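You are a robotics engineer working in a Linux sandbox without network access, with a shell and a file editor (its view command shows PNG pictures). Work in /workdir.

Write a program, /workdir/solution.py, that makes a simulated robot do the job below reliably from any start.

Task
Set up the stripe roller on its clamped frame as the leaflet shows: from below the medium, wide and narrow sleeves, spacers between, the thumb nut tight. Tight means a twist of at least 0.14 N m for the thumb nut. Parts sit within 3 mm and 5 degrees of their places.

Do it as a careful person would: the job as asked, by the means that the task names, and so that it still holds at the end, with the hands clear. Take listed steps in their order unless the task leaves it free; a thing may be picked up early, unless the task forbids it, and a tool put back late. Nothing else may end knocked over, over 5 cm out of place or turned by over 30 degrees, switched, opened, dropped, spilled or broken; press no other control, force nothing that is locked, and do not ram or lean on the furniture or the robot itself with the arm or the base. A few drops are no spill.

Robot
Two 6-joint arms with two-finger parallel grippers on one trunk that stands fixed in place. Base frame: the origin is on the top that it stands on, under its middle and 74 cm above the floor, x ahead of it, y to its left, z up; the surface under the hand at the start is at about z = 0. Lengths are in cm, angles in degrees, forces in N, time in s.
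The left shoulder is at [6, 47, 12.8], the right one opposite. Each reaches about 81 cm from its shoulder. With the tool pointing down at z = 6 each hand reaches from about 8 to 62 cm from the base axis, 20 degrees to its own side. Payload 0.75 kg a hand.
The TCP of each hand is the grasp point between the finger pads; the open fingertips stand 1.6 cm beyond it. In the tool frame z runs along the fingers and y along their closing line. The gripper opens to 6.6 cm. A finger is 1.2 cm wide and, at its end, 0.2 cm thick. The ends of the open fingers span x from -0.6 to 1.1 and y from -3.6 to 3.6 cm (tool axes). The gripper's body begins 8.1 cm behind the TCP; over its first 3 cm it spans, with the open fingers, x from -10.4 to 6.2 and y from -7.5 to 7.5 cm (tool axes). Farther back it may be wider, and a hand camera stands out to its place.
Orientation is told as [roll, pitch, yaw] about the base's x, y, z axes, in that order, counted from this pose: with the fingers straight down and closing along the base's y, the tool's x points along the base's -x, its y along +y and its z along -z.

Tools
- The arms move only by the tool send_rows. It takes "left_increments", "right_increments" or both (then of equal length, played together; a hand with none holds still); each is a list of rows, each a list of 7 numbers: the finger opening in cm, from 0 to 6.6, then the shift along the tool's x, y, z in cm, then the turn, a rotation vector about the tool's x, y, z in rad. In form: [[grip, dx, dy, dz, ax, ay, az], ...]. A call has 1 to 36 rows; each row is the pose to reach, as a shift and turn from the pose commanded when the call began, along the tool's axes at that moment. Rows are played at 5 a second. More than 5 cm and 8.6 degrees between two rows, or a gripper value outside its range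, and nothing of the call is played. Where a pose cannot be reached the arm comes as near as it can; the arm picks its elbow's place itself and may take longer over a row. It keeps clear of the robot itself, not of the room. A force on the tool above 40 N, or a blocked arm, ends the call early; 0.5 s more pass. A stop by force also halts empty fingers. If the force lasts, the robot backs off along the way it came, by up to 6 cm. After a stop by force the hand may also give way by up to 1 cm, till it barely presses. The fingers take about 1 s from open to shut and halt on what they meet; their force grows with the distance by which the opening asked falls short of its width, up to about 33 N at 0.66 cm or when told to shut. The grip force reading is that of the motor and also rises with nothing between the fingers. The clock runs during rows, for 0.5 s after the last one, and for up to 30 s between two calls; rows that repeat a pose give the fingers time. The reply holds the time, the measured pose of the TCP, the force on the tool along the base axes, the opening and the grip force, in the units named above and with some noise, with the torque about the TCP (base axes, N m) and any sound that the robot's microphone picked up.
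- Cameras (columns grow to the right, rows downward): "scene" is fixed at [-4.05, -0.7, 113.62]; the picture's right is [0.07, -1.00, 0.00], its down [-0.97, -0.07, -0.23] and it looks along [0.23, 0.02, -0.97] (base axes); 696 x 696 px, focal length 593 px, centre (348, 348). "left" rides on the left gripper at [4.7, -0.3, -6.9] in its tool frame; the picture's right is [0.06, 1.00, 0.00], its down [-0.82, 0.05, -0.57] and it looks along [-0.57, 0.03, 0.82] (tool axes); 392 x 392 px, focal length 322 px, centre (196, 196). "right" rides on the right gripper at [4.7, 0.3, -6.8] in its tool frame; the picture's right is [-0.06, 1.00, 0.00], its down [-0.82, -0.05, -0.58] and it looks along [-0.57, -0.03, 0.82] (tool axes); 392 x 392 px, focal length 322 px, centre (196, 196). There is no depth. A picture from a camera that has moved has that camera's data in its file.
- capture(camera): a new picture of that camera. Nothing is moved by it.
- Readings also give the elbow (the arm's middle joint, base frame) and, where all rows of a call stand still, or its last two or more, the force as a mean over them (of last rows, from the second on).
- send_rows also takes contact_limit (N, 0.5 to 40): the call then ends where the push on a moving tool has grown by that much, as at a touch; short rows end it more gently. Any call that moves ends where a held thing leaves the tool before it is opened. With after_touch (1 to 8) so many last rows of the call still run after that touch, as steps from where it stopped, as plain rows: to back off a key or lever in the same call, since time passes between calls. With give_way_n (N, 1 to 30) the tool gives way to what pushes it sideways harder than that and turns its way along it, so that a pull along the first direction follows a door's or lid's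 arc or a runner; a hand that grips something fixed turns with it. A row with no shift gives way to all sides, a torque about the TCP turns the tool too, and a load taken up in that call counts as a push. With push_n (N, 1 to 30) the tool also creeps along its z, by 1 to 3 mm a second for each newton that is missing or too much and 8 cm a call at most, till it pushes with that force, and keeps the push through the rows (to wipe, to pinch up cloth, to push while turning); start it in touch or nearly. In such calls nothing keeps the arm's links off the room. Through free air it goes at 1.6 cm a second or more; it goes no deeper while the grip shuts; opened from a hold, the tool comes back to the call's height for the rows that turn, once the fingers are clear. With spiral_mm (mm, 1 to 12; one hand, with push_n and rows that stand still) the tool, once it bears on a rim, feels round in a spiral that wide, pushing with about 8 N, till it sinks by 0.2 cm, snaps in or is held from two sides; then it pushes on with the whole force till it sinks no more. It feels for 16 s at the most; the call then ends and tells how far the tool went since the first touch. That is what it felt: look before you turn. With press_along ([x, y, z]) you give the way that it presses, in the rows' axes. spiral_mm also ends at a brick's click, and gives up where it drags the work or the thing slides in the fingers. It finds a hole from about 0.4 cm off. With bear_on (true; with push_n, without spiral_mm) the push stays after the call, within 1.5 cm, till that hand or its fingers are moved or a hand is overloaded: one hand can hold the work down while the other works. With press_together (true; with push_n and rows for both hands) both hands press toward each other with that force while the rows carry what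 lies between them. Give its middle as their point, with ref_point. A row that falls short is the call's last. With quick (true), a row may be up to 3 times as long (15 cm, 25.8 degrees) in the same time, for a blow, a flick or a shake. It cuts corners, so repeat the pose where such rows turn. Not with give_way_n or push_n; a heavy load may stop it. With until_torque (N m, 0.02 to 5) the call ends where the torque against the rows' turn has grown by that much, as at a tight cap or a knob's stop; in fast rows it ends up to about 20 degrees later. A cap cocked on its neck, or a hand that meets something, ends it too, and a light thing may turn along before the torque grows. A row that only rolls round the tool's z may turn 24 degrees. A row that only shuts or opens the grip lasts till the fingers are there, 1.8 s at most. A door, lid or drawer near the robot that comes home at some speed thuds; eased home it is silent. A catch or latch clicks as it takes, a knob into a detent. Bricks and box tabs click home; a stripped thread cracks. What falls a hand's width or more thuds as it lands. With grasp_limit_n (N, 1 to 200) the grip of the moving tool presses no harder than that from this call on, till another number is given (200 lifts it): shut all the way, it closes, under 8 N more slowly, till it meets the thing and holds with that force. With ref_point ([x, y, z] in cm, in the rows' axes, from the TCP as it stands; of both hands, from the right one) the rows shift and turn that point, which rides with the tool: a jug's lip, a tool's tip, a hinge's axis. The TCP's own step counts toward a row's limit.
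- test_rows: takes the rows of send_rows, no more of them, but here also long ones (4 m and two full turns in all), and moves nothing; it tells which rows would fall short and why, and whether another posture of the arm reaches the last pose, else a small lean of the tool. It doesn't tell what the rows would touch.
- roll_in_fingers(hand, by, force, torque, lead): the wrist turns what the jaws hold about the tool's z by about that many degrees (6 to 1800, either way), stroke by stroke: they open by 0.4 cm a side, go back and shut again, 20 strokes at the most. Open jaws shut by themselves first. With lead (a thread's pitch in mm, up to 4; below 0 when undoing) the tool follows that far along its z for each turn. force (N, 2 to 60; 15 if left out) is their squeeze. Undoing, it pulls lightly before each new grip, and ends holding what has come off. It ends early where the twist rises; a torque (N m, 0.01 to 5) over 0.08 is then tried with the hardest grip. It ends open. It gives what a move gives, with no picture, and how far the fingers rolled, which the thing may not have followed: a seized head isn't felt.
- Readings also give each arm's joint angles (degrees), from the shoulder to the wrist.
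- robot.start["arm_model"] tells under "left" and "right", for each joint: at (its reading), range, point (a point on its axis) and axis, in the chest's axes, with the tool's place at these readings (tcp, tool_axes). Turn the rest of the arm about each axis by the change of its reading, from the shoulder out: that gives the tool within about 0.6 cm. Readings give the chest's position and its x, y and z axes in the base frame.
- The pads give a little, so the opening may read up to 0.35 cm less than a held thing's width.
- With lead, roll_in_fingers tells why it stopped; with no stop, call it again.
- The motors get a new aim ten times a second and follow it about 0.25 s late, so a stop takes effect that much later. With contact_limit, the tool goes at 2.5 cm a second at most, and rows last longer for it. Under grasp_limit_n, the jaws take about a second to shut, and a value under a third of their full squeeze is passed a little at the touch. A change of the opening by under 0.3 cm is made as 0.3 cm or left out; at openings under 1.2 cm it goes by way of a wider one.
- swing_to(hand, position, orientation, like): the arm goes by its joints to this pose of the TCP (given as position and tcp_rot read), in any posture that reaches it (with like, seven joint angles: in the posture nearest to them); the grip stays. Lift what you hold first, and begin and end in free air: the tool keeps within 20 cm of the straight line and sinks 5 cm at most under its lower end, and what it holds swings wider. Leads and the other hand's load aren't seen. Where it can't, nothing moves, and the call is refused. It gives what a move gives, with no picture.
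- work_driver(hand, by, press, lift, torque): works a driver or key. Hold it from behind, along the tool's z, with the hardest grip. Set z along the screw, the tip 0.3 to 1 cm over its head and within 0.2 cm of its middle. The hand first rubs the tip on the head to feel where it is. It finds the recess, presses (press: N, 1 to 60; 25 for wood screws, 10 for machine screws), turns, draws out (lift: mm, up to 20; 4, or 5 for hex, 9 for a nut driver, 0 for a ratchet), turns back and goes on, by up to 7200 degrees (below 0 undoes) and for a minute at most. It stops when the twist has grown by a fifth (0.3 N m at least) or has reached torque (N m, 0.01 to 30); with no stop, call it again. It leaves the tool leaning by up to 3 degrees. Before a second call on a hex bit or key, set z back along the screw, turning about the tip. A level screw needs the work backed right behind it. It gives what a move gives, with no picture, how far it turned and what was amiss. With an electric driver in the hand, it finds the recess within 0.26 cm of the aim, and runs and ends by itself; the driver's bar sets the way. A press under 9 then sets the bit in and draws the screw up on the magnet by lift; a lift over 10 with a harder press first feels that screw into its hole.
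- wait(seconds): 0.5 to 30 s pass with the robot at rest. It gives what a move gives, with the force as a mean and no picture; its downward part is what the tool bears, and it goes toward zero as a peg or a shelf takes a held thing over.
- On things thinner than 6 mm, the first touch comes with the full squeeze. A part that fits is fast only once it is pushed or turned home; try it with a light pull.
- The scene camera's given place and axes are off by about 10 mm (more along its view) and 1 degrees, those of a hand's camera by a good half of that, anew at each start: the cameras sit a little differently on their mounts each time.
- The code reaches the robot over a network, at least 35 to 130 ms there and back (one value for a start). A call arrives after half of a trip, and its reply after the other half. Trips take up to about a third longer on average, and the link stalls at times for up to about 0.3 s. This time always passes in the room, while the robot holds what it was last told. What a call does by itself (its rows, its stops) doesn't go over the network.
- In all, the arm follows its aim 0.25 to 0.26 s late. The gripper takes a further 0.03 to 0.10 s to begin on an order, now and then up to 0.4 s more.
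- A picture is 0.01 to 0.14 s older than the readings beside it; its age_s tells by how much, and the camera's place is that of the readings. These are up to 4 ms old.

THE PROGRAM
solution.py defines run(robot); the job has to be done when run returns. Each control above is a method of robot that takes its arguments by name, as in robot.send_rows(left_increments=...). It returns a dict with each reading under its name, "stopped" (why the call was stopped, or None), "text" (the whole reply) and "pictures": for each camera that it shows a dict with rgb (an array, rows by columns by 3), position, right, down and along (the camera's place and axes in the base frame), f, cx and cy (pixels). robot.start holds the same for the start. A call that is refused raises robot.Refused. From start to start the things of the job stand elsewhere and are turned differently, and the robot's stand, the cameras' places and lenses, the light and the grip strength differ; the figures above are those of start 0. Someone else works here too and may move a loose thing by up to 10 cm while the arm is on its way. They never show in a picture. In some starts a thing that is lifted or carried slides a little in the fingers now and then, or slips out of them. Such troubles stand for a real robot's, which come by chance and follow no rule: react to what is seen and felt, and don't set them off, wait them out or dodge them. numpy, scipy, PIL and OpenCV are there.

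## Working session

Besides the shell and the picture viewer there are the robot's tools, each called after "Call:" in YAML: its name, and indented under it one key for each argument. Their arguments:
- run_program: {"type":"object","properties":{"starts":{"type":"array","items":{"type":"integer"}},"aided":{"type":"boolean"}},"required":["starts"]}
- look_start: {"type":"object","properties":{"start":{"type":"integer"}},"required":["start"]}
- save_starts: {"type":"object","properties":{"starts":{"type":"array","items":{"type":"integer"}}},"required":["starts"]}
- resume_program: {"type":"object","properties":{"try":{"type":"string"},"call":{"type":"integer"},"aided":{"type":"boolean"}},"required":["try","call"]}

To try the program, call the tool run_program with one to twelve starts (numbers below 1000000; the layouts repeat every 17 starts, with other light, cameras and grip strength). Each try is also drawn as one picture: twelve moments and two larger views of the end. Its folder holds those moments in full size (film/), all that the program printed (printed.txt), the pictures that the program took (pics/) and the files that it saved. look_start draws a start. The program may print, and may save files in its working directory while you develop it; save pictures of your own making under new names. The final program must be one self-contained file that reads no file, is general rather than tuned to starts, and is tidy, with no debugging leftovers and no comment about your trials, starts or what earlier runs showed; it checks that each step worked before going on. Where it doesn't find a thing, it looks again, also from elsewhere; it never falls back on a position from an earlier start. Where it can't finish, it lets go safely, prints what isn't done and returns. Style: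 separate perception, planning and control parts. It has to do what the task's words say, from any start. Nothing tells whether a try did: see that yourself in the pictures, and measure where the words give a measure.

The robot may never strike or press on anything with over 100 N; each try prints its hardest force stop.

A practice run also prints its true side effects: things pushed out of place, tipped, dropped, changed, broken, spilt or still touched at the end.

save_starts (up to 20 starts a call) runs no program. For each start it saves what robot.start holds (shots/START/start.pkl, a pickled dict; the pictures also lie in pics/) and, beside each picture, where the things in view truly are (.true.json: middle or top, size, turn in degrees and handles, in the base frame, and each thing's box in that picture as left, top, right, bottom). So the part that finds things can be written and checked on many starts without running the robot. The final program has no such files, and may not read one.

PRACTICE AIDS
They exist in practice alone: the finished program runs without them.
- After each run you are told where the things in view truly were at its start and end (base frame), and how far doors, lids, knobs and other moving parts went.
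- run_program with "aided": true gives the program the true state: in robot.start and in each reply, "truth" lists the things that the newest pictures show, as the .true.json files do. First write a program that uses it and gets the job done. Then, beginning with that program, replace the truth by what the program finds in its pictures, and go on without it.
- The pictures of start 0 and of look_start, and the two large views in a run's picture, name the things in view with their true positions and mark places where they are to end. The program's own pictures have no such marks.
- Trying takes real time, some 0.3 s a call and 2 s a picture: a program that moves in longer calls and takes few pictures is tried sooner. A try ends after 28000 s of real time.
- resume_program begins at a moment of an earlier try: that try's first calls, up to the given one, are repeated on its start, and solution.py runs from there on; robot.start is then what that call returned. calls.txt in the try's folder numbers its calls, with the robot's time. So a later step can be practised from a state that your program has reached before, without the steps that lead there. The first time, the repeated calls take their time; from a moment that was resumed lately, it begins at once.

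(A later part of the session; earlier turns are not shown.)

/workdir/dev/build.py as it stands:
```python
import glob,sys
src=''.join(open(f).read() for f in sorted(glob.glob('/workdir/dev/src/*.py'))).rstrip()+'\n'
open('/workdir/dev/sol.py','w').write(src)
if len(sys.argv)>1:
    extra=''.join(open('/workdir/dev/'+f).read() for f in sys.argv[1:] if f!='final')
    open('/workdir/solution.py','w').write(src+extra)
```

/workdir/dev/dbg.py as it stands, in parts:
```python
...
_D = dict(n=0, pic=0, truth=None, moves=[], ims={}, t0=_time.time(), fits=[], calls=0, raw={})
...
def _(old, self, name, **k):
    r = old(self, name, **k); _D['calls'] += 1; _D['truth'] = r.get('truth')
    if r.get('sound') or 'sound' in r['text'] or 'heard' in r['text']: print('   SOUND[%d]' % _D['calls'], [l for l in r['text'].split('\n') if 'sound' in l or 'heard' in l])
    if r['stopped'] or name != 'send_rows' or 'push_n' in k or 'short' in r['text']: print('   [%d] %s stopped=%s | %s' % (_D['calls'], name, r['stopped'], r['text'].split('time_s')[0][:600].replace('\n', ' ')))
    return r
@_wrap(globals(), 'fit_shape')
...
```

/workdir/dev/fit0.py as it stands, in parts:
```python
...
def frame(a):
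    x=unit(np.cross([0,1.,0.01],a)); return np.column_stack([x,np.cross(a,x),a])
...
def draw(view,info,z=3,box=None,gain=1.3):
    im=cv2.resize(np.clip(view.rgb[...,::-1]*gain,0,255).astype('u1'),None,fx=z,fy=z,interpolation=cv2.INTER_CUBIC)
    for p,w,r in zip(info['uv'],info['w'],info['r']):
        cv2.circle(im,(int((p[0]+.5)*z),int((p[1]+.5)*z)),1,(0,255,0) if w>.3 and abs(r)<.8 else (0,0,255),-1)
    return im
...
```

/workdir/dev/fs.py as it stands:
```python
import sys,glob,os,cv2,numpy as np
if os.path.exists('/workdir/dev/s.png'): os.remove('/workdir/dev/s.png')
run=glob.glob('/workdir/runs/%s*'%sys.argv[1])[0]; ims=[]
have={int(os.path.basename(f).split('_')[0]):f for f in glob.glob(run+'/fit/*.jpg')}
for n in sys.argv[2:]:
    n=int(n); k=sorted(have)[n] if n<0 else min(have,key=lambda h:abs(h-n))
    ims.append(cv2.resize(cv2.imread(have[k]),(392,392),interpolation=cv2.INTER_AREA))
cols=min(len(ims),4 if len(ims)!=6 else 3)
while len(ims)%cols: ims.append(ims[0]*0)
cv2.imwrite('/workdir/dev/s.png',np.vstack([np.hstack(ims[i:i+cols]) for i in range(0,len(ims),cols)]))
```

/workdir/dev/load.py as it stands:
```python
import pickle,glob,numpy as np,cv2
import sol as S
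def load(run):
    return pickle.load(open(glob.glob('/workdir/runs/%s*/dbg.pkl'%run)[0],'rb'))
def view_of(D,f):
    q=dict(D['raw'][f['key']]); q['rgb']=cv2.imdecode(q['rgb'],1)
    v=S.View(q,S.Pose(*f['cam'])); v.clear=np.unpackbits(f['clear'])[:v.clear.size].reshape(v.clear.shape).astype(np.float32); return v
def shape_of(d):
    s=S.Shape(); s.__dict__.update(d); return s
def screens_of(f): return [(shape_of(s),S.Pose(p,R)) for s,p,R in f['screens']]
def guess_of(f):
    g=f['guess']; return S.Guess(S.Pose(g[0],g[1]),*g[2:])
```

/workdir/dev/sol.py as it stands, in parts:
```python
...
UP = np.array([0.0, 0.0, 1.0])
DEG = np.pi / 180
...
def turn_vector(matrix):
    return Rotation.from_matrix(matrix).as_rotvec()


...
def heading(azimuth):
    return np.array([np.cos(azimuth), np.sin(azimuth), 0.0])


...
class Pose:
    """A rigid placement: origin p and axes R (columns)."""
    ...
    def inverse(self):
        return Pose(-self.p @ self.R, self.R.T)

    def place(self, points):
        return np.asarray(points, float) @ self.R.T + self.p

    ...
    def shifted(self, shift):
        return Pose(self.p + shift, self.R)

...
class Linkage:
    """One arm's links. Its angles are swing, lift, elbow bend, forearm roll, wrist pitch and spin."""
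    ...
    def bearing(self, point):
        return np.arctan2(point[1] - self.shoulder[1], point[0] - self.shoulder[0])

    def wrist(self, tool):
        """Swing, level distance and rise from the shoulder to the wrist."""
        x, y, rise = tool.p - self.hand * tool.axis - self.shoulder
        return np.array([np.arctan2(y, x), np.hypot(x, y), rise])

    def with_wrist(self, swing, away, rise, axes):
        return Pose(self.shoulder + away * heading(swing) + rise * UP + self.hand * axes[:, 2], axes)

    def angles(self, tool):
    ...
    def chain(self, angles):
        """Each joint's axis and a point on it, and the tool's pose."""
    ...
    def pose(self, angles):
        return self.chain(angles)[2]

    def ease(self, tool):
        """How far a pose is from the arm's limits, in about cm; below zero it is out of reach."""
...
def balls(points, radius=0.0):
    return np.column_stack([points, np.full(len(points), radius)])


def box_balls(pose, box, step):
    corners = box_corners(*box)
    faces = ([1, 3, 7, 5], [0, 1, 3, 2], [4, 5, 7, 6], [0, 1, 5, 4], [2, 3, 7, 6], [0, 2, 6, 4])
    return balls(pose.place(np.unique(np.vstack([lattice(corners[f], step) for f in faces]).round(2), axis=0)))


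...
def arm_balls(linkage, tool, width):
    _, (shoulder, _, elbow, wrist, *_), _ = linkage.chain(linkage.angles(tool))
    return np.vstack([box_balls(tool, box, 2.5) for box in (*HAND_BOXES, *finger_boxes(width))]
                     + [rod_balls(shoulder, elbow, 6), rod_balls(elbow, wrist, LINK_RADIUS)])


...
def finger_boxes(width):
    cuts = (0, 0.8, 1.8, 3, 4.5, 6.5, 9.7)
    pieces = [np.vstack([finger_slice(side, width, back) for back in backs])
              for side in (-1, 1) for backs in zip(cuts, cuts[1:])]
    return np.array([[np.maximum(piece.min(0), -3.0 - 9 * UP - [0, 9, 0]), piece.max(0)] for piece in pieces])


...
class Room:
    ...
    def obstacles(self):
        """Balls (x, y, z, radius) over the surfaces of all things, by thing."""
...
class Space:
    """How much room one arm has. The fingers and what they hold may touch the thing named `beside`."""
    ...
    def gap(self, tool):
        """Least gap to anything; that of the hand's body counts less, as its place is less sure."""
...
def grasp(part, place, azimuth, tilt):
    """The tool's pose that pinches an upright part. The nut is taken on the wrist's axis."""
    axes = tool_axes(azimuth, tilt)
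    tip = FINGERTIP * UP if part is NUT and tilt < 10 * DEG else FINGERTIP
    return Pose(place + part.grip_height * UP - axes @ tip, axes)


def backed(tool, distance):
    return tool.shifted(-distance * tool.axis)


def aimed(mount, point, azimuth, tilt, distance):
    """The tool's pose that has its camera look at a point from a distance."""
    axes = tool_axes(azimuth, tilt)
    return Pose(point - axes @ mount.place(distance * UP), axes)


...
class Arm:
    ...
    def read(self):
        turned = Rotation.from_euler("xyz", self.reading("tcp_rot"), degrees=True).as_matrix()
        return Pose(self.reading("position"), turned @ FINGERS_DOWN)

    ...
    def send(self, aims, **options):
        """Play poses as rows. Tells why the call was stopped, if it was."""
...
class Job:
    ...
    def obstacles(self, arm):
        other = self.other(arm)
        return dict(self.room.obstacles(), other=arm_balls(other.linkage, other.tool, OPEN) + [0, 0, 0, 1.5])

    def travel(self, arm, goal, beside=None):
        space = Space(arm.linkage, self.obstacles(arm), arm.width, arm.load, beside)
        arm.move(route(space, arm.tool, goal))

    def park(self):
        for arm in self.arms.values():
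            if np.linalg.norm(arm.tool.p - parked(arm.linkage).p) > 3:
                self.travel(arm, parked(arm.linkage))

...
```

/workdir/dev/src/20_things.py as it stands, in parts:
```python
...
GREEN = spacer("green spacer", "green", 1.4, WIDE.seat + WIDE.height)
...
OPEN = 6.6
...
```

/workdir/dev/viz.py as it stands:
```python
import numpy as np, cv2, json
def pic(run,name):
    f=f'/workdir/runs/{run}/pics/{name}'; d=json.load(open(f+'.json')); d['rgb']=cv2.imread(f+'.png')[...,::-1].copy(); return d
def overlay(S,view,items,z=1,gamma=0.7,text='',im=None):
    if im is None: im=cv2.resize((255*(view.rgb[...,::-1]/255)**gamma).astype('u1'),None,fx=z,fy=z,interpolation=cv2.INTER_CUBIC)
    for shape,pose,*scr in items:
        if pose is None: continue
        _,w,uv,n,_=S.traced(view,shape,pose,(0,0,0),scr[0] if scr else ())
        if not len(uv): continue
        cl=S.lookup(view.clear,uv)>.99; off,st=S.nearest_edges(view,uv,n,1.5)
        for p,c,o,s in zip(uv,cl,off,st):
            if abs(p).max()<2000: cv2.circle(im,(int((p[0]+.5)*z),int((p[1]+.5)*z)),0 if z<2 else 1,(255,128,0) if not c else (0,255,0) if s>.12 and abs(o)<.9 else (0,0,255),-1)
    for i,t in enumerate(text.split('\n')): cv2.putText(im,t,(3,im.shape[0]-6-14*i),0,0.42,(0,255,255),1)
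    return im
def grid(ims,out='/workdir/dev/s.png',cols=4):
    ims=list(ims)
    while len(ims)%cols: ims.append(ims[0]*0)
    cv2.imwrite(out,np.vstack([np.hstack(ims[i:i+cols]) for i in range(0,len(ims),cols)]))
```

```bash
cd /workdir/runs; grep -n "PLAN\|Trying\|Giving\|SEAT\|SOUND" 018_start1/printed.txt | cut -c1-220; grep -n "stopped=" 018_start1/printed.txt | head -3; sed -n 330,334p 018_start1/calls.txt | cut -c1-400; echo; grep -n "PLAN\|Trying\|Giving\|SEAT\|SOUND" 018_start2/printed.txt | cut -c1-220; echo; grep -n "PLAN\|Trying\|Giving\|SEAT\|SOUND" 018_start3/printed.txt | cut -c1-220; tail -3 018_start4/calls.txt | cut -c1-600
```

```text
24:PLAN grey end cap Plan(side='left', tilt=0.6108652381980153, pick_azimuth=np.float64(-1.92519178598164), put_azimuth=np.float64(-1.1096441623934294), place=None)
102:SEAT grey end cap 0.2739577076220794
107:PLAN core tube Plan(side='right', tilt=0.4886921905584123, pick_azimuth=np.float64(0.4929904783458102), put_azimuth=np.float64(1.0786315106317765), place=None)
183:SEAT core tube -0.21378326700359196
188:PLAN medium sleeve Plan(side='left', tilt=0.6108652381980153, pick_azimuth=np.float64(-0.6912555399551036), put_azimuth=np.float64(-1.1096441623934294), place=None)
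271:SEAT medium sleeve 0.11950063957092638
276:PLAN blue spacer Plan(side='right', tilt=0.4886921905584123, pick_azimuth=np.float64(0.20954008989115758), put_azimuth=np.float64(1.0786315106317765), place=None)
349:SEAT blue spacer 0.05008368370610672
354:PLAN wide sleeve Plan(side='left', tilt=0.4886921905584123, pick_azimuth=np.float64(-0.23575773021159507), put_azimuth=np.float64(-1.1096441623934294), place=None)
430:SEAT wide sleeve -0.011276977864607574
435:PLAN green spacer Plan(side='right', tilt=0.3490658503988659, pick_azimuth=np.float64(1.788399668133878), put_azimuth=np.float64(1.0786315106317765), place=None)
472:Trying again: the fingers did not close on the green spacer
480:PLAN green spacer Plan(side='right', tilt=0.3490658503988659, pick_azimuth=np.float64(1.7894523375870457), put_azimuth=np.float64(1.0786315106317765), place=None)
515:Trying again: the fingers did not close on the green spacer
523:PLAN green spacer Plan(side='right', tilt=0.3490658503988659, pick_azimuth=np.float64(1.7895526657731575), put_azimuth=np.float64(1.0786315106317765), place=None)
560:Trying again: the fingers did not close on the green spacer
568:PLAN green spacer Plan(side='right', tilt=0.3490658503988659, pick_azimuth=np.float64(1.7901295744055061), put_azimuth=np.float64(1.0786315106317765), place=None)
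600:Giving up: the fingers did not close on the green spacer
440:   [257] send_rows stopped=None | 
442:   [258] send_rows stopped=None | 
449:   [263] send_rows stopped=None | 
330 453.9 s send_rows
331 454.0 s capture
332 454.9 s send_rows
333 455.6 s send_rows
334 456.4 s send_rows

24:PLAN grey end cap Plan(side='left', tilt=0.6108652381980153, pick_azimuth=np.float64(-1.0747280746395487), put_azimuth=np.float64(-1.0303244308209198), place=None)
107:SEAT grey end cap 0.29616344529904914
112:PLAN core tube Plan(side='right', tilt=0.4886921905584123, pick_azimuth=np.float64(1.156683533426405), put_azimuth=np.float64(0.9950525506405868), place=None)
188:SEAT core tube -0.2781632193077197
193:PLAN medium sleeve Plan(side='left', tilt=0.6108652381980153, pick_azimuth=np.float64(-0.4016901668472235), put_azimuth=np.float64(-1.0303244308209198), place=None)
280:SEAT medium sleeve 0.09666305245342333
285:PLAN blue spacer Plan(side='left', tilt=0.4886921905584123, pick_azimuth=np.float64(-1.3752249347725116), put_azimuth=np.float64(-1.0303244308209198), place=None)
481:Trying again: the blue spacer does not go on
500:PLAN blue spacer Plan(side='left', tilt=0.4886921905584123, pick_azimuth=np.float64(-1.3500850496768069), put_azimuth=np.float64(-1.0303244308209198), place=None)
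553:Trying again: the blue spacer did not pass over the rod
572:PLAN blue spacer Plan(side='left', tilt=0.4886921905584123, pick_azimuth=np.float64(-1.5101837374199194), put_azimuth=np.float64(-1.0303244308209198), place=None)
806:Trying again: the blue spacer does not go on
825:PLAN blue spacer Plan(side='left', tilt=0.4886921905584123, pick_azimuth=np.float64(-1.508952993379384), put_azimuth=np.float64(-1.0303244308209198), place=None)
1012:Giving up: the blue spacer does not go on

24:PLAN grey end cap Plan(side='left', tilt=0.6108652381980153, pick_azimuth=np.float64(-1.5887983979814595), put_azimuth=np.float64(-1.0961983101168586), place=None)
103:SEAT grey end cap 0.29771193516210825
108:PLAN core tube Plan(side='left', tilt=0.6108652381980153, pick_azimuth=np.float64(-1.4010989729426808), put_azimuth=np.float64(-1.0961983101168586), place=None)
123:Trying again: there is no free way for the arm
142:PLAN core tube Plan(side='left', tilt=0.4886921905584123, pick_azimuth=np.float64(-2.036339124227214), put_azimuth=np.float64(-1.0961983101168586), place=None)
178:Trying again: the left arm was stopped: stopped in row 10 (left hand): the arm was blocked (hand on the other arm); the commanded pose is now the measured one
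196:PLAN core tube Plan(side='left', tilt=0.6108652381980153, pick_azimuth=np.float64(-1.6190341897320306), put_azimuth=np.float64(-1.0961983101168586), place=None)
277:SEAT core tube -0.11924677166073838
282:PLAN medium sleeve Plan(side='left', tilt=0.6108652381980153, pick_azimuth=np.float64(-2.009522246499473), put_azimuth=np.float64(-1.0961983101168586), place=None)
360:SEAT medium sleeve 0.12918745677135135
365:PLAN blue spacer Plan(side='right', tilt=0.4886921905584123, pick_azimuth=np.float64(0.07631514048557819), put_azimuth=np.float64(1.0665821161269222), place=None)
442:SEAT blue spacer 0.06508328178815947
447:PLAN wide sleeve Plan(side='left', tilt=0.4886921905584123, pick_azimuth=np.float64(-1.2403351456299654), put_azimuth=np.float64(-1.0961983101168586), place=None)
523:SEAT wide sleeve 0.0032880594236104344
528:PLAN green spacer Plan(side='right', tilt=0.4886921905584123, pick_azimuth=np.float64(1.0808259972082335), put_azimuth=np.float64(1.0665821161269222), place=None)
607:SEAT green spacer 0.03417534967988445
612:PLAN narrow sleeve Plan(side='left', tilt=0.4886921905584123, pick_azimuth=np.float64(-1.6297982484999527), put_azimuth=np.float64(-1.0961983101168586), place=None)
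683:SEAT narrow sleeve 0.017014808369252066
688:PLAN orange end cap Plan(side='right', tilt=0.4886921905584123, pick_azimuth=np.float64(1.7653879946189406), put_azimuth=np.float64(1.0665821161269222), place=None)
787:SEAT orange end cap 0.07160766508271621
792:PLAN thumb nut None
793:PLAN thumb nut Plan(side='left', tilt=0.3490658503988659, pick_azimuth=np.float64(-1.1419800608543376), put_azimuth=np.float64(-1.6012437943489881), place=array([14., -8.,  0.]))
822:PLAN thumb nut Plan(side='right', tilt=0.0, pick_azimuth=np.float64(1.3750566873624988), put_azimuth=np.float64(1.0665821161269222), place=None)
975:SEAT thumb nut 0.08693192227383761
8 18.4 s send_rows
9 18.5 s capture
10 22.2 s send_rows
```

View /workdir/runs/018_start4/film.png

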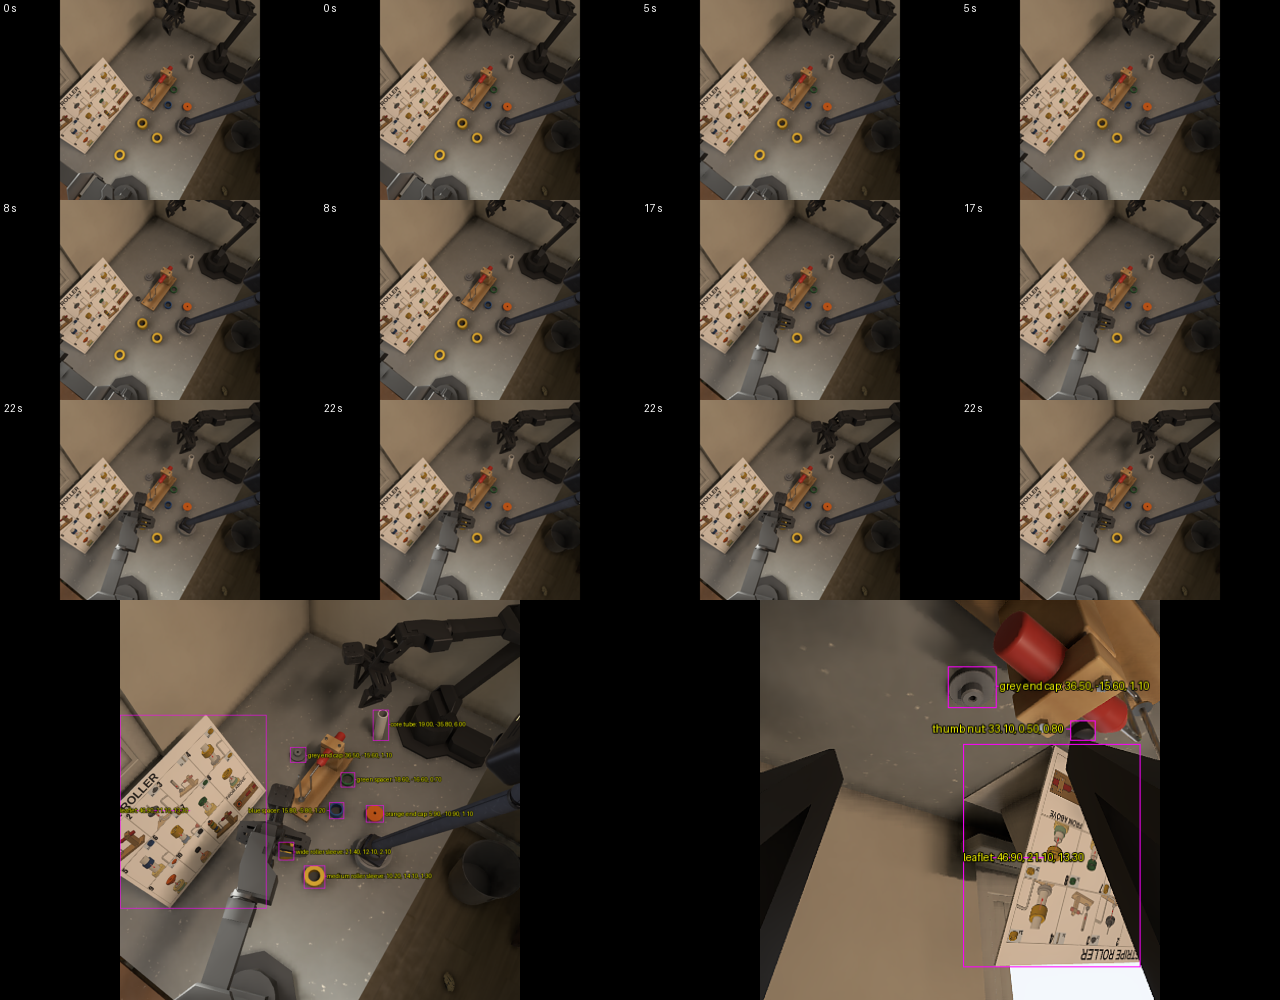

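```bash
cd /workdir/dev; cat > m1.py <<'E'
from load import *
import pickle
np.set_printoptions(precision=1,suppress=True,linewidth=200)
def link(k,side):
    st=pickle.load(open('/workdir/shots/%d/start.pkl'%k,'rb')); return S.Linkage(st['arm_model'][side],np.array(st['chest position']))
def show(run,k,calls):
    D=load(run)
    for m in D['moves']:
        if m['call'] in calls:
            L=link(k,m['side']); ax,pts,t=L.chain(m['q1']); g=L.pose(m['goal'])
            print(run,m['call'],m['side'],'q1',m['q1']/S.DEG,'goal',m['goal']/S.DEG,'elbow',pts[2],'wrist',pts[3],'tcp',t.p,'goal',g.p,'corner',(L.shoulder+L.upper*np.cos(m['q1'][1]+11.3*S.DEG)*S.heading(m['q1'][0]))[:2])
if __name__=='__main__':
    show('018_start4',4,[10]); show('018_start1',1,[257,258,263,330,332,333])
    for r in (1,2,3):
        D=load('018_start%d'%r)
        for side in ('left','right'):
            M=[m for m in D['moves'] if m['side']==side and not m['stopped']]
            s=np.array([m['t1'] for m in M if np.abs(m['q1']-m['q0'])[1:3].min()>1.5*S.DEG])/S.DEG
            print(r,side,'sag 2%',np.percentile(s,2,axis=0),'50%',np.median(s,0),'98%',np.percentile(s,98,axis=0))
E
python3 m1.py; sed -n 172,180p ../runs/018_start3/printed.txt | cut -c1-200; sed -n 112,124p ../runs/018_start3/printed.txt | cut -c1-200
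```

```text
018_start4 10 right q1 [ 42.2 114.1 112.2   1.1  67.9  -2.6] goal [ 66.7 110.4 112.2  -1.   63.1   2.3] elbow [ -3.2 -55.4  40.7] wrist [ 19.  -35.2  41.7] tcp [ 24.8 -29.5  23.5] goal [ 17.3 -21.6  22.4] corner [ -7.1 -58.9]
018_start1 257 right q1 [   4.3  105.3  139.6   19.1   59.9 -110.7] goal [   4.5  104.1  140.5   20.2   57.4 -111.3] elbow [ -2.  -47.6  42.3] wrist [ 22.7 -45.7  25.4] tcp [ 21.3 -40.2   6.3] goal [ 21.5 -39.9   5.6] corner [ -7.6 -48. ]
018_start1 258 right q1 [   4.2  105.2  139.6   19.2   59.9 -110.8] goal [   4.5  104.1  140.5   20.2   57.4 -111.3] elbow [ -2.  -47.6  42.3] wrist [ 22.7 -45.8  25.4] tcp [ 21.3 -40.2   6.2] goal [ 21.5 -39.9   5.6] corner [ -7.6 -48. ]
018_start1 263 right q1 [   4.7  104.6  139.8   20.4   59.5 -111.4] goal [   9.1   97.4  144.2   24.1   46.5 -112.7] elbow [ -1.7 -47.6  42.4] wrist [ 22.8 -45.6  25.1] tcp [ 21.3 -39.7   6.1] goal [ 21.2 -38.6   2.2] corner [ -7.3 -48.1]
018_start1 330 right q1 [   5.1  103.7  139.8   19.5   58.2 -109.9] goal [   5.3  103.8  140.3   20.    57.  -110. ] elbow [ -1.2 -47.6  42.5] wrist [ 22.9 -45.5  24.8] tcp [ 21.5 -39.9   5.7] goal [ 21.6 -39.8   5.5] corner [ -6.9 -48.1]
018_start1 332 right q1 [   5.1  103.5  139.8   19.6   57.9 -110. ] goal [   9.6   97.4  144.2   23.9   46.4 -112. ] elbow [ -1.1 -47.6  42.6] wrist [ 23.  -45.5  24.8] tcp [ 21.6 -39.9   5.6] goal [ 21.2 -38.5   2.2] corner [ -6.8 -48.1]
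018_start1 333 right q1 [   5.1  103.5  139.9   19.6   57.9 -110. ] goal [   9.6   97.4  144.2   23.9   46.4 -112. ] elbow [ -1.1 -47.6  42.6] wrist [ 23.  -45.5  24.8] tcp [ 21.5 -39.9   5.6] goal [ 21.2 -38.5   2.2] corner [ -6.8 -48.1]
1 left sag 2% [-0.7  0.1 -0.6 -1.9 -0.9 -0.6] 50% [-0.   0.5 -0.2 -0.7 -0.1  0. ] 98% [0.6 1.2 0.2 0.3 0.4 1.4]
1 right sag 2% [-0.5 -1.3 -0.6 -0.9 -2.6 -0.9] 50% [ 0.1  0.2 -0.2 -0.1 -0.1  0.1] 98% [0.9 0.9 0.6 0.8 0.2 0.5]
2 left sag 2% [-3.3 -1.8 -1.6 -2.1 -0.7 -3.6] 50% [ 0.2 -0.6 -0.4  0.2  0.4 -0.2] 98% [0.6 1.2 0.4 4.7 1.6 1.7]
2 right sag 2% [-0.4 -0.4 -0.7 -1.2 -1.1 -1.1] 50% [ 0.1  0.4 -0.2 -0.4 -0.2  0.4] 98% [0.9 1.4 1.1 1.1 0.4 1. ]
3 left sag 2% [-1.7 -1.3 -1.9 -1.6 -0.5 -3.4] 50% [-0.1  0.4 -0.3  0.6  0.4 -0.2] 98% [0.7 1.2 0.6 3.8 1.3 1.2]
3 right sag 2% [-1.2 -0.6 -1.1 -1.5 -1.1 -1.5] 50% [-0.4  0.7  0.5  0.  -0.1 -0.4] 98% [0.6 2.  2.4 1.3 0.9 1. ]
     fit 111_right sight_frame s0.84 c0.50 v0.22 d [ 0.35 -0.15  0.26] tilt [-0.07  0.12] 0.2s
     learn right [ 0.08  0.8  -0.59 -1.41  0.31 -0.74] left tilt [0.   0.09] pos [32.24 -1.7   0.05]
   [112] send_rows stopped=None | 
     mv[112] l n25 travel err [-23.95 -10.39 -18.21] [ -0.2   0.9 -56.1] lead [0. 0. 0.] F [-5.1  3.9 -9.3] w 2.98
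   [113] send_rows stopped=stopped in row 10 (left hand): the arm was blocked (hand on the other arm); the commanded pose is now the measured one | 
     mv[113] l n31 settle err [-22.55  -8.68 -17.9 ] [  3.6   2.8 -48.2] lead [0. 0. 0.] F [-0.2  1.5 -0.7] w 2.98
Trying again: the left arm was stopped: stopped in row 10 (left hand): the arm was blocked (hand on the other arm); the commanded pose is now the measured one
== clear_hands call 113 sim 164 real 132
     mv[114] l n2 clear_hands err [-0.26  0.26 -1.07] [ 1.2  0.8 -0.2] lead [ 0.27 -0.43  1.67] F [ -1.6   4.6 -10. ] w 2.98
     learn left [-0.03 -0.4  -0.04  1.26 -1.83  3.49] left tilt [ 0.21 -0.98] pos [ 17.07 -15.84   0.41]
     mv[66] l n6 settle err [ 0.09 -0.12 -0.  ] [ 0.2 -0.  -0.2] lead [ 0.12 -0.35  1.11] F [-0.9  3.6 -1.2] w 5.20
     fit 067_left sight_part s0.87 c0.89 v0.79 d [ 0.03 -0.13 -0.19] tilt [ 0.09 -0.53] 0.1s
     learn left [-0.04 -0.5  -0.05  1.23 -2.04  3.51] left tilt [ 0.09 -0.4 ] pos [ 17.12 -16.14   0.17]
     mv[68] l n4 settle err [ 0.06  0.04 -0.18] [-0.1  0.  -0. ] lead [ 0.09 -0.43  1.23] F [0.  4.  0.1] w 5.20
     fit 069_left sight_part s0.75 c0.72 v0.82 d [-0.01 -0.05 -0.15] tilt [0.03 0.11] 0.1s
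     learn left [-0.04 -0.5  -0.05  1.23 -2.01  3.53] left tilt [0.02 0.07] pos [ 17.12 -16.25   0.01]
   grip[70] left 0.0 -> 2.96 20.9
     mv[71] l n4 pick err [-0.08 -0.06 -0.67] [0.3 0.5 0. ] lead [0. 0. 0.] F [ 0.1 -0.4 -1.2] w 2.96
     fit 072_left sight_load s0.79 c0.70 v0.70 d [0.08 0.02 0.08] tilt [ 0.96 -1.33] 0.2s
== put_on call 72 sim 106 real 89
Trying again: there is no free way for the arm
== clear_hands call 72 sim 106 real 89
```

```bash
cd /workdir/dev; cat > m2.py <<'E'
from m1 import *
st=pickle.load(open('/workdir/shots/3/start.pkl','rb'))
print(st['arm_model']['left']['range'],st['arm_model']['left']['at'])
print(st['arm_model']['right']['range'])
show('018_start3',3,[109,110,112,113])
D=load('018_start3'); M={m['call']:m for m in D['moves']}
Ll,Lr=link(3,'left'),link(3,'right')
r=[m for m in D['moves'] if m['side']=='right' and m['call']<112][-1]
other=S.arm_balls(Lr,Lr.pose(r['q1']),6.6)
for c in (112,113):
    print(c,S.Space(Ll,dict(other=other),3.0).gap(Ll.pose(M[c]['q1'])), S.Space(Lr,dict(other=S.arm_balls(Ll,Ll.pose(M[c]['q1']),3.0))).gap(Lr.pose(r['q1'])))
print('start',S.Space(Ll,dict(other=other),3.0).gap(Ll.pose(M[112]['q0'])),Ll.pose(M[112]['q0']).p)
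E
python3 m2.py; ls ../runs/018_start3/film; python3 fs.py 018_start3 111 108
```

```text
[[-175.0, 175.0], [-104.0, 70.0], [0.0, 0.0], [2.0, 178.0], [-175.0, 175.0], [-105.0, 126.0], [-175.0, 175.0]] [0.12, -2.49, 0.0, 81.09, -0.12, 102.56, 0.19]
[[-175.0, 175.0], [-104.0, 70.0], [0.0, 0.0], [2.0, 178.0], [-175.0, 175.0], [-105.0, 126.0], [-175.0, 175.0]]
018_start3 110 right q1 [ 75.7  86.5 109.1 -51.6  35.7  73.3] goal [ 77.6  85.3 110.  -51.3  34.6  73.4] elbow [  6.5 -45.2  43.3] wrist [ 13.3 -18.3  31.8] tcp [25.2 -8.8 18.9] goal [23.6 -8.1 17.4] corner [  5. -51.]
018_start3 112 left q1 [-82.9  47.4  52.7 -19.7  63.7  37.9] goal [-62.9  55.6  30.7  -0.1  87.9  -3.6] elbow [ 8.6 26.4 35.3] wrist [12.3 -3.2 32.5] tcp [  7.2 -11.1  14.9] goal [30.4 -0.7 32.9] corner [ 8.  31.2]
018_start3 113 left q1 [-82.6  49.1  56.8 -15.8  63.2  29.1] goal [-62.9  57.5  36.8  -0.1  83.6  -3.7] elbow [ 8.6 27.2 35.9] wrist [12.5 -2.3 31.9] tcp [ 8.5 -9.5 13.7] goal [30.4 -0.7 31.4] corner [ 8. 32.]
112 -1.799229464020824 -1.8874004442421177
113 -1.5777134868038956 -1.838860499145992
start -1.795592641556583 [  7.2 -11.1  14.9]
00_0s.png
01_44s.png
02_81s.png
03_130s.png
04_189s.png
05_268s.png
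06_349s.png
07_482s.png
08_540s.png
09_638s.png
10_709s.png
11_849s.png
```

View /workdir/dev/s.png

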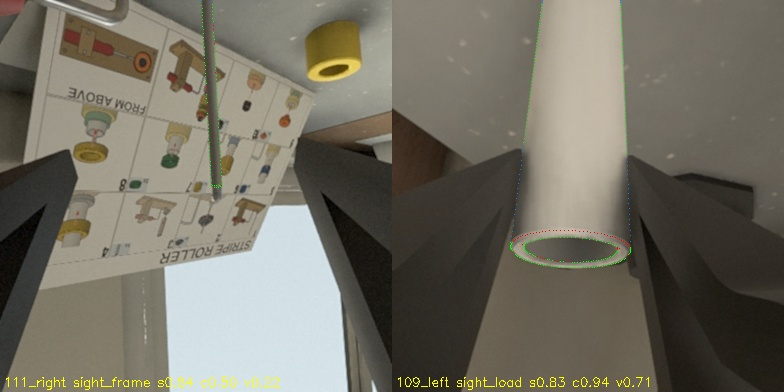

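```bash
cd /workdir/dev; ls ../runs/018_start1/state; cat > resume.py <<'E'
STATE='/workdir/runs/018_start1/state/'+sorted(f for f in _os.listdir('/workdir/runs/018_start1/state') if int(f[:3])<258)[-1]
def go(job):
    arm=job.arms['right']; R=job.link.robot; L=arm.linkage
    print({k:v for k,v in R.start.items() if k not in('pictures','truth','arm_model','text') and not k.startswith('left')})
    print([l for l in R.start['text'].split('\n') if ':' not in l[:28] or 'short' in l])
    arm.send([arm.read]) if 0 else None
    M=_pickle.load(open('/workdir/runs/018_start1/dbg.pkl','rb'))['moves']
    m=[m for m in M if m['call']==258][0]; aim=arm.read
    def test(tools):
        rows=[[6.0,*map(float,(aim.inverse()@t).p),*map(float,turn_vector((aim.inverse()@t).R))] for t in tools]
        r=R.test_rows(right_increments=rows); return {k:v for k,v in r.items() if k not in('pictures','truth')}
    up=aim.shifted([8,0,10])
    for az in (102,60,20,-20):
        for x in (21,24):
            t=grasp(GREEN,np.array([x,-37.5,0]),az*DEG,20*DEG)
            r=test([up,backed(t,10),backed(t,6),backed(t,3),t])
            print(az,x,'gap %.1f'%Space(L,{'a':balls(np.array([[99,99,99.]]))}).gap(t),'bend %.0f'%(L.angles(t)[2]/DEG),r if az==102 and x==21 else r['text'][:330])
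E
python3 build.py dbg.py
```

```text
000.pkl
002.pkl
013.pkl
025.pkl
061.pkl
072.pkl
110.pkl
128.pkl
163.pkl
173.pkl
206.pkl
219.pkl
253.pkl
278.pkl
301.pkl
326.pkl
```

Call:
resume_program:
  try: "018_start1"
  call: 258
  aided: true

```text
start 1: the program ran to its end; ended at 368 s after 8 calls; force stops 0; side effects: none; picture: runs/019_start1/film.png
truly, at the start (base frame, cm): grey end cap middle [12.7, 7.0, 1.1], turned 139.0 degrees; orange end cap middle [19.2, -8.8, 1.1], turned -143.0 degrees; core tube middle [41.4, -28.4, 6.0], turned -50.0 degrees; medium roller sleeve middle [15.3, 21.2, 1.3], turned -85.0 degrees; blue spacer middle [19.9, -21.7, 1.2], turned -16.0 degrees; wide roller sleeve middle [31.9, 22.2, 2.1], turned 97.0 degrees; green spacer middle [21.4, -37.8, 0.7], turned -17.0 degrees; narrow roller sleeve middle [30.7, 38.2, 0.7], turned -64.0 degrees; thumb nut middle [32.5, 10.8, 0.8], turned -135.0 degrees; red tester pot middle [22.5, 70.0, 1.5], turned -85.0 degrees; leaflet middle [51.8, 19.6, 13.3], turned -82.0 degrees; blue tester pot middle [12.5, 71.0, 1.5], turned -110.0 degrees
truly, at the end (base frame, cm): grey end cap middle [30.5, -2.0, 5.3], turned -173.0 degrees; orange end cap middle [19.2, -8.8, 1.1], turned -143.0 degrees; core tube middle [30.5, -2.0, 11.1], turned -16.0 degrees; medium roller sleeve middle [30.4, -2.0, 6.4], turned -108.0 degrees; blue spacer middle [30.4, -2.0, 8.8], turned 36.0 degrees; wide roller sleeve middle [30.5, -2.1, 12.1], turned 50.0 degrees; green spacer middle [21.4, -37.8, 0.7], turned -17.0 degrees; narrow roller sleeve middle [30.7, 38.2, 0.7], turned -64.0 degrees; thumb nut middle [32.5, 10.8, 0.8], turned -135.0 degrees; leaflet middle [51.8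, 19.6, 13.3], turned -82.0 degrees; red tester pot middle [22.5, 70.0, 1.5], turned -85.0 degrees; blue tester pot middle [12.5, 71.0, 1.5], turned -110.0 degrees
torque': [-0.03, -0.01, -0.02], 'right_grip_width': 6.35, 'right_finger_force': 0.0, 'right_joint angles': [4.3, -26.4, 0.0, 150.9, 19.2, 59.8, -110.8], 'right_elbow': [-2.0, -47.6, 42.3], 'right hand out of reach, approached as far as the arm can': "row 1 (row 1: the arm would meet the robot's body; short by 0.4 cm and 1.0 degrees)", "right joints allow a turn about the tool's z of": [0.0, -10.0], 'chest position': [-0.0, 0.01, 12.81], 'chest axes': [[1.0, 0.0, 0.0], [0.0, 1.0, 0.0], [0.0, 0.0, 1.0]]}
["right hand out of reach, approached as far as the arm can: row 1 (row 1: the arm would meet the robot's body; short by 0.4 cm and 1.0 degrees)", "right joints allow a turn about the tool's z of: [0.0, -10.0]"]
102 21 gap 1.4 bend 144 {'stopped': None, 'text': "right hand would fall short: row 4, 5 (row 4: the arm would meet the robot's body; short by 1.3 cm and 0.0 degrees; no clear posture reaches the last pose from here; it does with the tool turned by [-13.0, 7.0, 4.0] degrees about the base axes)", 'right hand would fall short': "row 4, 5 (row 4: the arm would meet the robot's body; short by 1.3 cm and 0.0 degrees; no clear posture reaches the last pose from here; it does with the tool turned by [-13.0, 7.0, 4.0] degrees about the base axes)"}
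102 24 gap 3.9 bend 139 every row is in reach
60 21 gap 1.2 bend 152 right hand would fall short: row 4, 5 (row 4: the arm would meet the robot's body; short by 0.5 cm and 0.0 degrees; no clear posture reaches the last pose from here; it does with the tool turned by [-13.0, 7.0, 0.0] degrees about the base axes)
60 24 gap 3.4 bend 147 every row is in reach
20 21 gap 1.1 bend 154 right hand would fall short: row 5 (row 5: the arm would meet the robot's body; short by 1.4 cm and 0.0 degrees; no clear posture reaches the last pose from here; it does with the tool turned by [-13.0, 6.0, -4.0] degrees about the base axes)
20 24 gap 3.0 bend 150 right hand would fall short: row 5 (row 5: the arm would meet the robot's body; short by 0.5 cm and 0.0 degrees; no clear posture reaches the last pose from here; it does with the tool turned by [-13.0, -5.0, -5.0] degrees about the base axes)
-20 21 gap 0.8 bend 148 right hand would fall short: row 4, 5 (row 4: the arm would meet the robot's body; short by 2.5 cm and 0.0 degrees; no clear posture reaches the last pose from here; it does with the tool turned by [-27.0, 9.0, -10.0] degrees about the base axes)
-20 24 gap 2.5 bend 145 every row is in reach
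END calls 253 real 165
```

```bash
cd /workdir/dev; python3 - <<'E'
s=open('dbg.py').read()
s=s.replace("np.set_printoptions","_log = open('log.txt', 'w'); _print = print; _brief = []\ndef print(*a, **k):\n    _print(*a, file=_log, flush=True, **k)\n    if str(a[0]).startswith(('Trying', 'Giving', 'Not done', 'Done', 'CRASH', 'END', '   SOUND', '>')): _print('[%d]' % _D['calls'], *a)\nnp.set_printoptions",1)
s=s.replace("""'short' in r['text']: print('   [%d] %s stopped=%s | %s' % (_D['calls'], name, r['stopped'], r['text'].split('time_s')[0][:600].replace('\\n', ' ')))""","""'short' in r['text']: print('   [%d] %s stopped=%s | %s' % (_D['calls'], name, r['stopped'], [l[:200] for l in r['text'].split('\\n') if 'short' in l]))""")
open('dbg.py','w').write(s)
E
cat > resume.py <<'E'
STATE='/workdir/runs/018_start1/state/253.pkl'
def go(job):
    arm=job.arms['right']; R=job.link.robot; L=arm.linkage; w=job.arms['left']
    for a in (arm,w): a.sag=np.zeros(6); a.aim=a.read
    job.park(); rng=np.random.default_rng(0); out=[]
    def test(tools):
        rows=[[6.0,*map(float,(arm.aim.inverse()@t).p),*map(float,turn_vector((arm.aim.inverse()@t).R))] for t in tools]
        return R.test_rows(right_increments=rows)['text']
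    far={'a':balls(np.array([[99,99,99.]]))}
    def sample(kind,n,draw,obst,lo,hi):
        k=0
        while k<n:
            t=draw()
            if L.ease(t)<0.3 or not lo<Space(L,obst).gap(t)<hi: continue
            swing,away,rise=L.wrist(t); mid=L.with_wrist(swing,max(away-3,30) if kind!='arm' else 25,22 if kind!='arm' else 32,t.R)
            out.append((kind,t.p,t.R,test([mid,t]),(w.read.p,w.read.R))); k+=1
    def foot():
        p=L.shoulder*[1,1,0]+rng.uniform(13,26)*heading(rng.uniform(-0.3,1.8))
        return grasp(GREEN,p+rng.choice([0,0,7])*UP,L.bearing(p)+rng.uniform(-2,2),rng.uniform(0,42)*DEG)
    def trunk():
        p=rng.uniform(7,18)*heading(rng.uniform(-1.5,0.8))
        return grasp(GREEN,p+rng.choice([0,0,7])*UP,L.bearing(p)+rng.uniform(-2,2),rng.uniform(0,42)*DEG)
    sample('foot',160,foot,far,0.5,5)
    sample('trunk',120,trunk,{'t':job.room.obstacles()['trunk']},0,5)
    job.travel(w,grasp(GREEN,job.room.frame.place(22*UP),-1.1,28*DEG))
    def watch():
        p=job.room.frame.place(rng.uniform(18,24)*UP)
        return aimed(arm.mount,p,L.bearing(p)+rng.uniform(-0.9,0.9),rng.uniform(10,50)*DEG,rng.uniform(12,22))
    sample('arm',100,watch,{'o':arm_balls(w.linkage,w.read,OPEN)},0,5)
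    _pickle.dump(out,open('self.pkl','wb'))
E
python3 build.py dbg.py
```

```text
(no output)
```

Call:
resume_program:
  try: "018_start1"
  call: 253
  aided: true

```text
start 1: the program ran to its end; ended at 390 s after 381 calls; force stops 0; side effects: none; picture: runs/020_start1/film.png
truly, at the start (base frame, cm): grey end cap middle [12.7, 7.0, 1.1], turned 139.0 degrees; orange end cap middle [19.2, -8.8, 1.1], turned -143.0 degrees; core tube middle [41.4, -28.4, 6.0], turned -50.0 degrees; medium roller sleeve middle [15.3, 21.2, 1.3], turned -85.0 degrees; blue spacer middle [19.9, -21.7, 1.2], turned -16.0 degrees; wide roller sleeve middle [31.9, 22.2, 2.1], turned 97.0 degrees; green spacer middle [21.4, -37.8, 0.7], turned -17.0 degrees; narrow roller sleeve middle [30.7, 38.2, 0.7], turned -64.0 degrees; thumb nut middle [32.5, 10.8, 0.8], turned -135.0 degrees; red tester pot middle [22.5, 70.0, 1.5], turned -85.0 degrees; leaflet middle [51.8, 19.6, 13.3], turned -82.0 degrees; blue tester pot middle [12.5, 71.0, 1.5], turned -110.0 degrees
truly, at the end (base frame, cm): orange end cap middle [19.2, -8.8, 1.1], turned -143.0 degrees; medium roller sleeve middle [30.4, -2.0, 6.4], turned -108.0 degrees; wide roller sleeve middle [30.5, -2.1, 12.1], turned 50.0 degrees; green spacer middle [21.4, -37.8, 0.7], turned -17.0 degrees; narrow roller sleeve middle [30.7, 38.2, 0.7], turned -64.0 degrees; thumb nut middle [32.5, 10.8, 0.8], turned -135.0 degrees; leaflet middle [51.8, 19.6, 13.3], turned -82.0 degrees
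[254] END calls 254 real 187
```

```bash
cd /workdir/dev; cat > m3.py <<'E'
from m1 import *
import collections,re
O=pickle.load(open('/workdir/runs/020_start1/self.pkl','rb'))
L=link(1,'right'); Ll=link(1,'left')
print(collections.Counter((o[0],re.sub(r'[\d.]+','#',o[3])[:95]) for o in O))
import matplotlib
E
python3 m3.py 2>&1 | cut -c1-1500; cat > m3.py <<'E'
from m1 import *
O=pickle.load(open('/workdir/runs/020_start1/self.pkl','rb'))
L=link(1,'right'); Ll=link(1,'left')
hand=np.vstack([S.box_balls(S.Pose(),b,1.0) for b in S.HAND_BOXES])[:,:3]
fing=np.vstack([S.box_balls(S.Pose(),b,1.0) for b in S.finger_boxes(6.0)])[:,:3]
for kind in ('foot','trunk','arm'):
    rows=[]
    for k,p,R,txt,w in O:
        if k!=kind or 'row 1' in txt: continue
        t=S.Pose(p,R); bad='every' not in txt
        if kind=='arm':
            g=S.Space(L,{'o':S.arm_balls(Ll,S.Pose(*w),6.6)}).gap(t); rows.append((round(g,1),bad)); continue
        c=L.shoulder*[1,1,0] if kind=='foot' else np.zeros(3)
        P=t.place(np.vstack([hand,fing]))-c; r=np.hypot(P[:,0],P[:,1]); r[P[:,2]>(18 if kind=='foot' else 99)]=99
        i=r.argmin(); rows.append((round(r[i],1),bad,round(P[i,2]),round(np.arctan2(P[i,1],P[i,0])/S.DEG)))
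    rows.sort()
    print(kind,'bad',[tuple(map(float,(r[0],*r[2:]))) for r in rows if r[1]][-14:]); print('   good',[tuple(map(float,(r[0],*r[2:]))) for r in rows if not r[1]][:14], len(rows))
E
python3 m3.py
```

```text
Counter({('foot', 'every row is in reach'): 143, ('trunk', 'every row is in reach'): 111, ('arm', 'every row is in reach'): 100, ('foot', "right hand would fall short: row # (row #: the arm would meet the robot's body; short by # cm a"): 14, ('trunk', 'right hand would fall short: row #, # (row #: joint # at its end (# is at the shoulder); short '): 9, ('foot', 'right hand would fall short: row #, # (row #: joint # at its end (# is at the shoulder); short '): 3})
Traceback (most recent call last):
  File "/workdir/dev/m3.py", line 6, in <module>
    import matplotlib
ModuleNotFoundError: No module named 'matplotlib'
foot bad [(6.7, 18.0, 40.0), (6.9, 14.0, -10.0), (7.3, 14.0, 69.0), (7.7, 11.0, 37.0), (8.2, 11.0, -15.0), (8.3, 11.0, 114.0), (8.5, 10.0, 15.0), (8.5, 11.0, 65.0), (8.5, 12.0, 94.0), (8.6, 10.0, 118.0), (9.4, 11.0, 43.0), (9.7, 9.0, 24.0), (10.0, 11.0, 64.0), (10.2, 11.0, 108.0)]
   good [(7.9, 13.0, -16.0), (8.2, 14.0, -14.0), (8.2, 18.0, 104.0), (8.5, 11.0, 37.0), (8.6, 12.0, -16.0), (8.6, 18.0, 55.0), (8.7, 13.0, 13.0), (8.7, 17.0, 9.0), (8.7, 17.0, 20.0), (8.7, 17.0, 36.0), (8.7, 18.0, -16.0), (8.7, 18.0, 56.0), (8.8, 11.0, 70.0), (8.8, 12.0, 42.0)] 157
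trunk bad []
   good [(3.1, 13.0, -124.0), (3.4, 13.0, 22.0), (3.5, 10.0, 0.0), (3.5, 16.0, -38.0), (3.6, 19.0, -82.0), (3.6, 20.0, -1.0), (3.6, 28.0, -59.0), (3.6, 30.0, -20.0), (3.7, 10.0, -80.0), (3.8, 11.0, -110.0), (3.8, 11.0, -4.0), (3.8, 20.0, -101.0), (3.9, 20.0, 56.0), (4.0, 22.0, 30.0)] 111
arm bad []
   good [(0.0,), (0.0,), (0.0,), (0.0,), (0.1,), (0.1,), (0.1,), (0.1,), (0.3,), (0.3,), (0.4,), (0.5,), (0.5,), (0.5,)] 100
```

```bash
cd /workdir/dev; python3 - <<'E'
from m1 import *
O=pickle.load(open('/workdir/runs/020_start1/self.pkl','rb'))
L=link(1,'right')
for k,p,R,txt,w in O:
    if 'its end' in txt: print(k,L.angles(S.Pose(p,R))/S.DEG,txt[28:150])
E
```

```text
foot [  66.4  101.2  129.5   14.2   70.2 -125.9]  row 1, 2 (row 1: joint 6 at its end (1 is at the shoulder); short by 12.4 cm and 51.0 degrees; another posture of the arm
foot [  85.    96.5  141.9   15.6   49.6 -118.6]  row 1, 2 (row 1: joint 6 at its end (1 is at the shoulder); short by 16.5 cm and 56.0 degrees; no clear posture reaches t
foot [  79.5   84.   131.2   19.    55.5 -137.4]  row 1, 2 (row 1: joint 6 at its end (1 is at the shoulder); short by 13.4 cm and 45.0 degrees; another posture of the arm
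trunk [  78.2   24.    32.5   21.3   87.3 -106. ]  row 1, 2 (row 1: joint 6 at its end (1 is at the shoulder); short by 24.0 cm and 67.0 degrees; another posture of the arm
trunk [  75.8   53.4   69.2    6.    75.9 -107.6]  row 1, 2 (row 1: joint 6 at its end (1 is at the shoulder); short by 18.9 cm and 64.0 degrees; another posture of the arm
trunk [  82.5   61.2   98.2   17.    59.6 -119.4]  row 1, 2 (row 1: joint 6 at its end (1 is at the shoulder); short by 17.7 cm and 57.0 degrees; another posture of the arm
trunk [  80.2   65.3  110.    33.8   60.  -128.4]  row 1, 2 (row 1: joint 6 at its end (1 is at the shoulder); short by 17.5 cm and 59.0 degrees; another posture of the arm
trunk [  79.1   31.2   44.6   12.6   83.7 -120.8]  row 1, 2 (row 1: joint 6 at its end (1 is at the shoulder); short by 20.0 cm and 54.0 degrees; another posture of the arm
trunk [  78.8   37.1   57.4   20.2   80.  -120.3]  row 1, 2 (row 1: joint 6 at its end (1 is at the shoulder); short by 20.3 cm and 57.0 degrees; another posture of the arm
trunk [  75.7   48.9   75.8    5.    64.6 -110.1]  row 1, 2 (row 1: joint 6 at its end (1 is at the shoulder); short by 18.5 cm and 63.0 degrees; another posture of the arm
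trunk [  82.4   27.9   37.5    7.9   82.2 -103.4]  row 1, 2 (row 1: joint 6 at its end (1 is at the shoulder); short by 24.3 cm and 67.0 degrees; another posture of the arm
trunk [  71.1   37.    62.7   29.6   87.2 -131.5]  row 1, 2 (row 1: joint 6 at its end (1 is at the shoulder); short by 16.9 cm and 51.0 degrees; another posture of the arm
```

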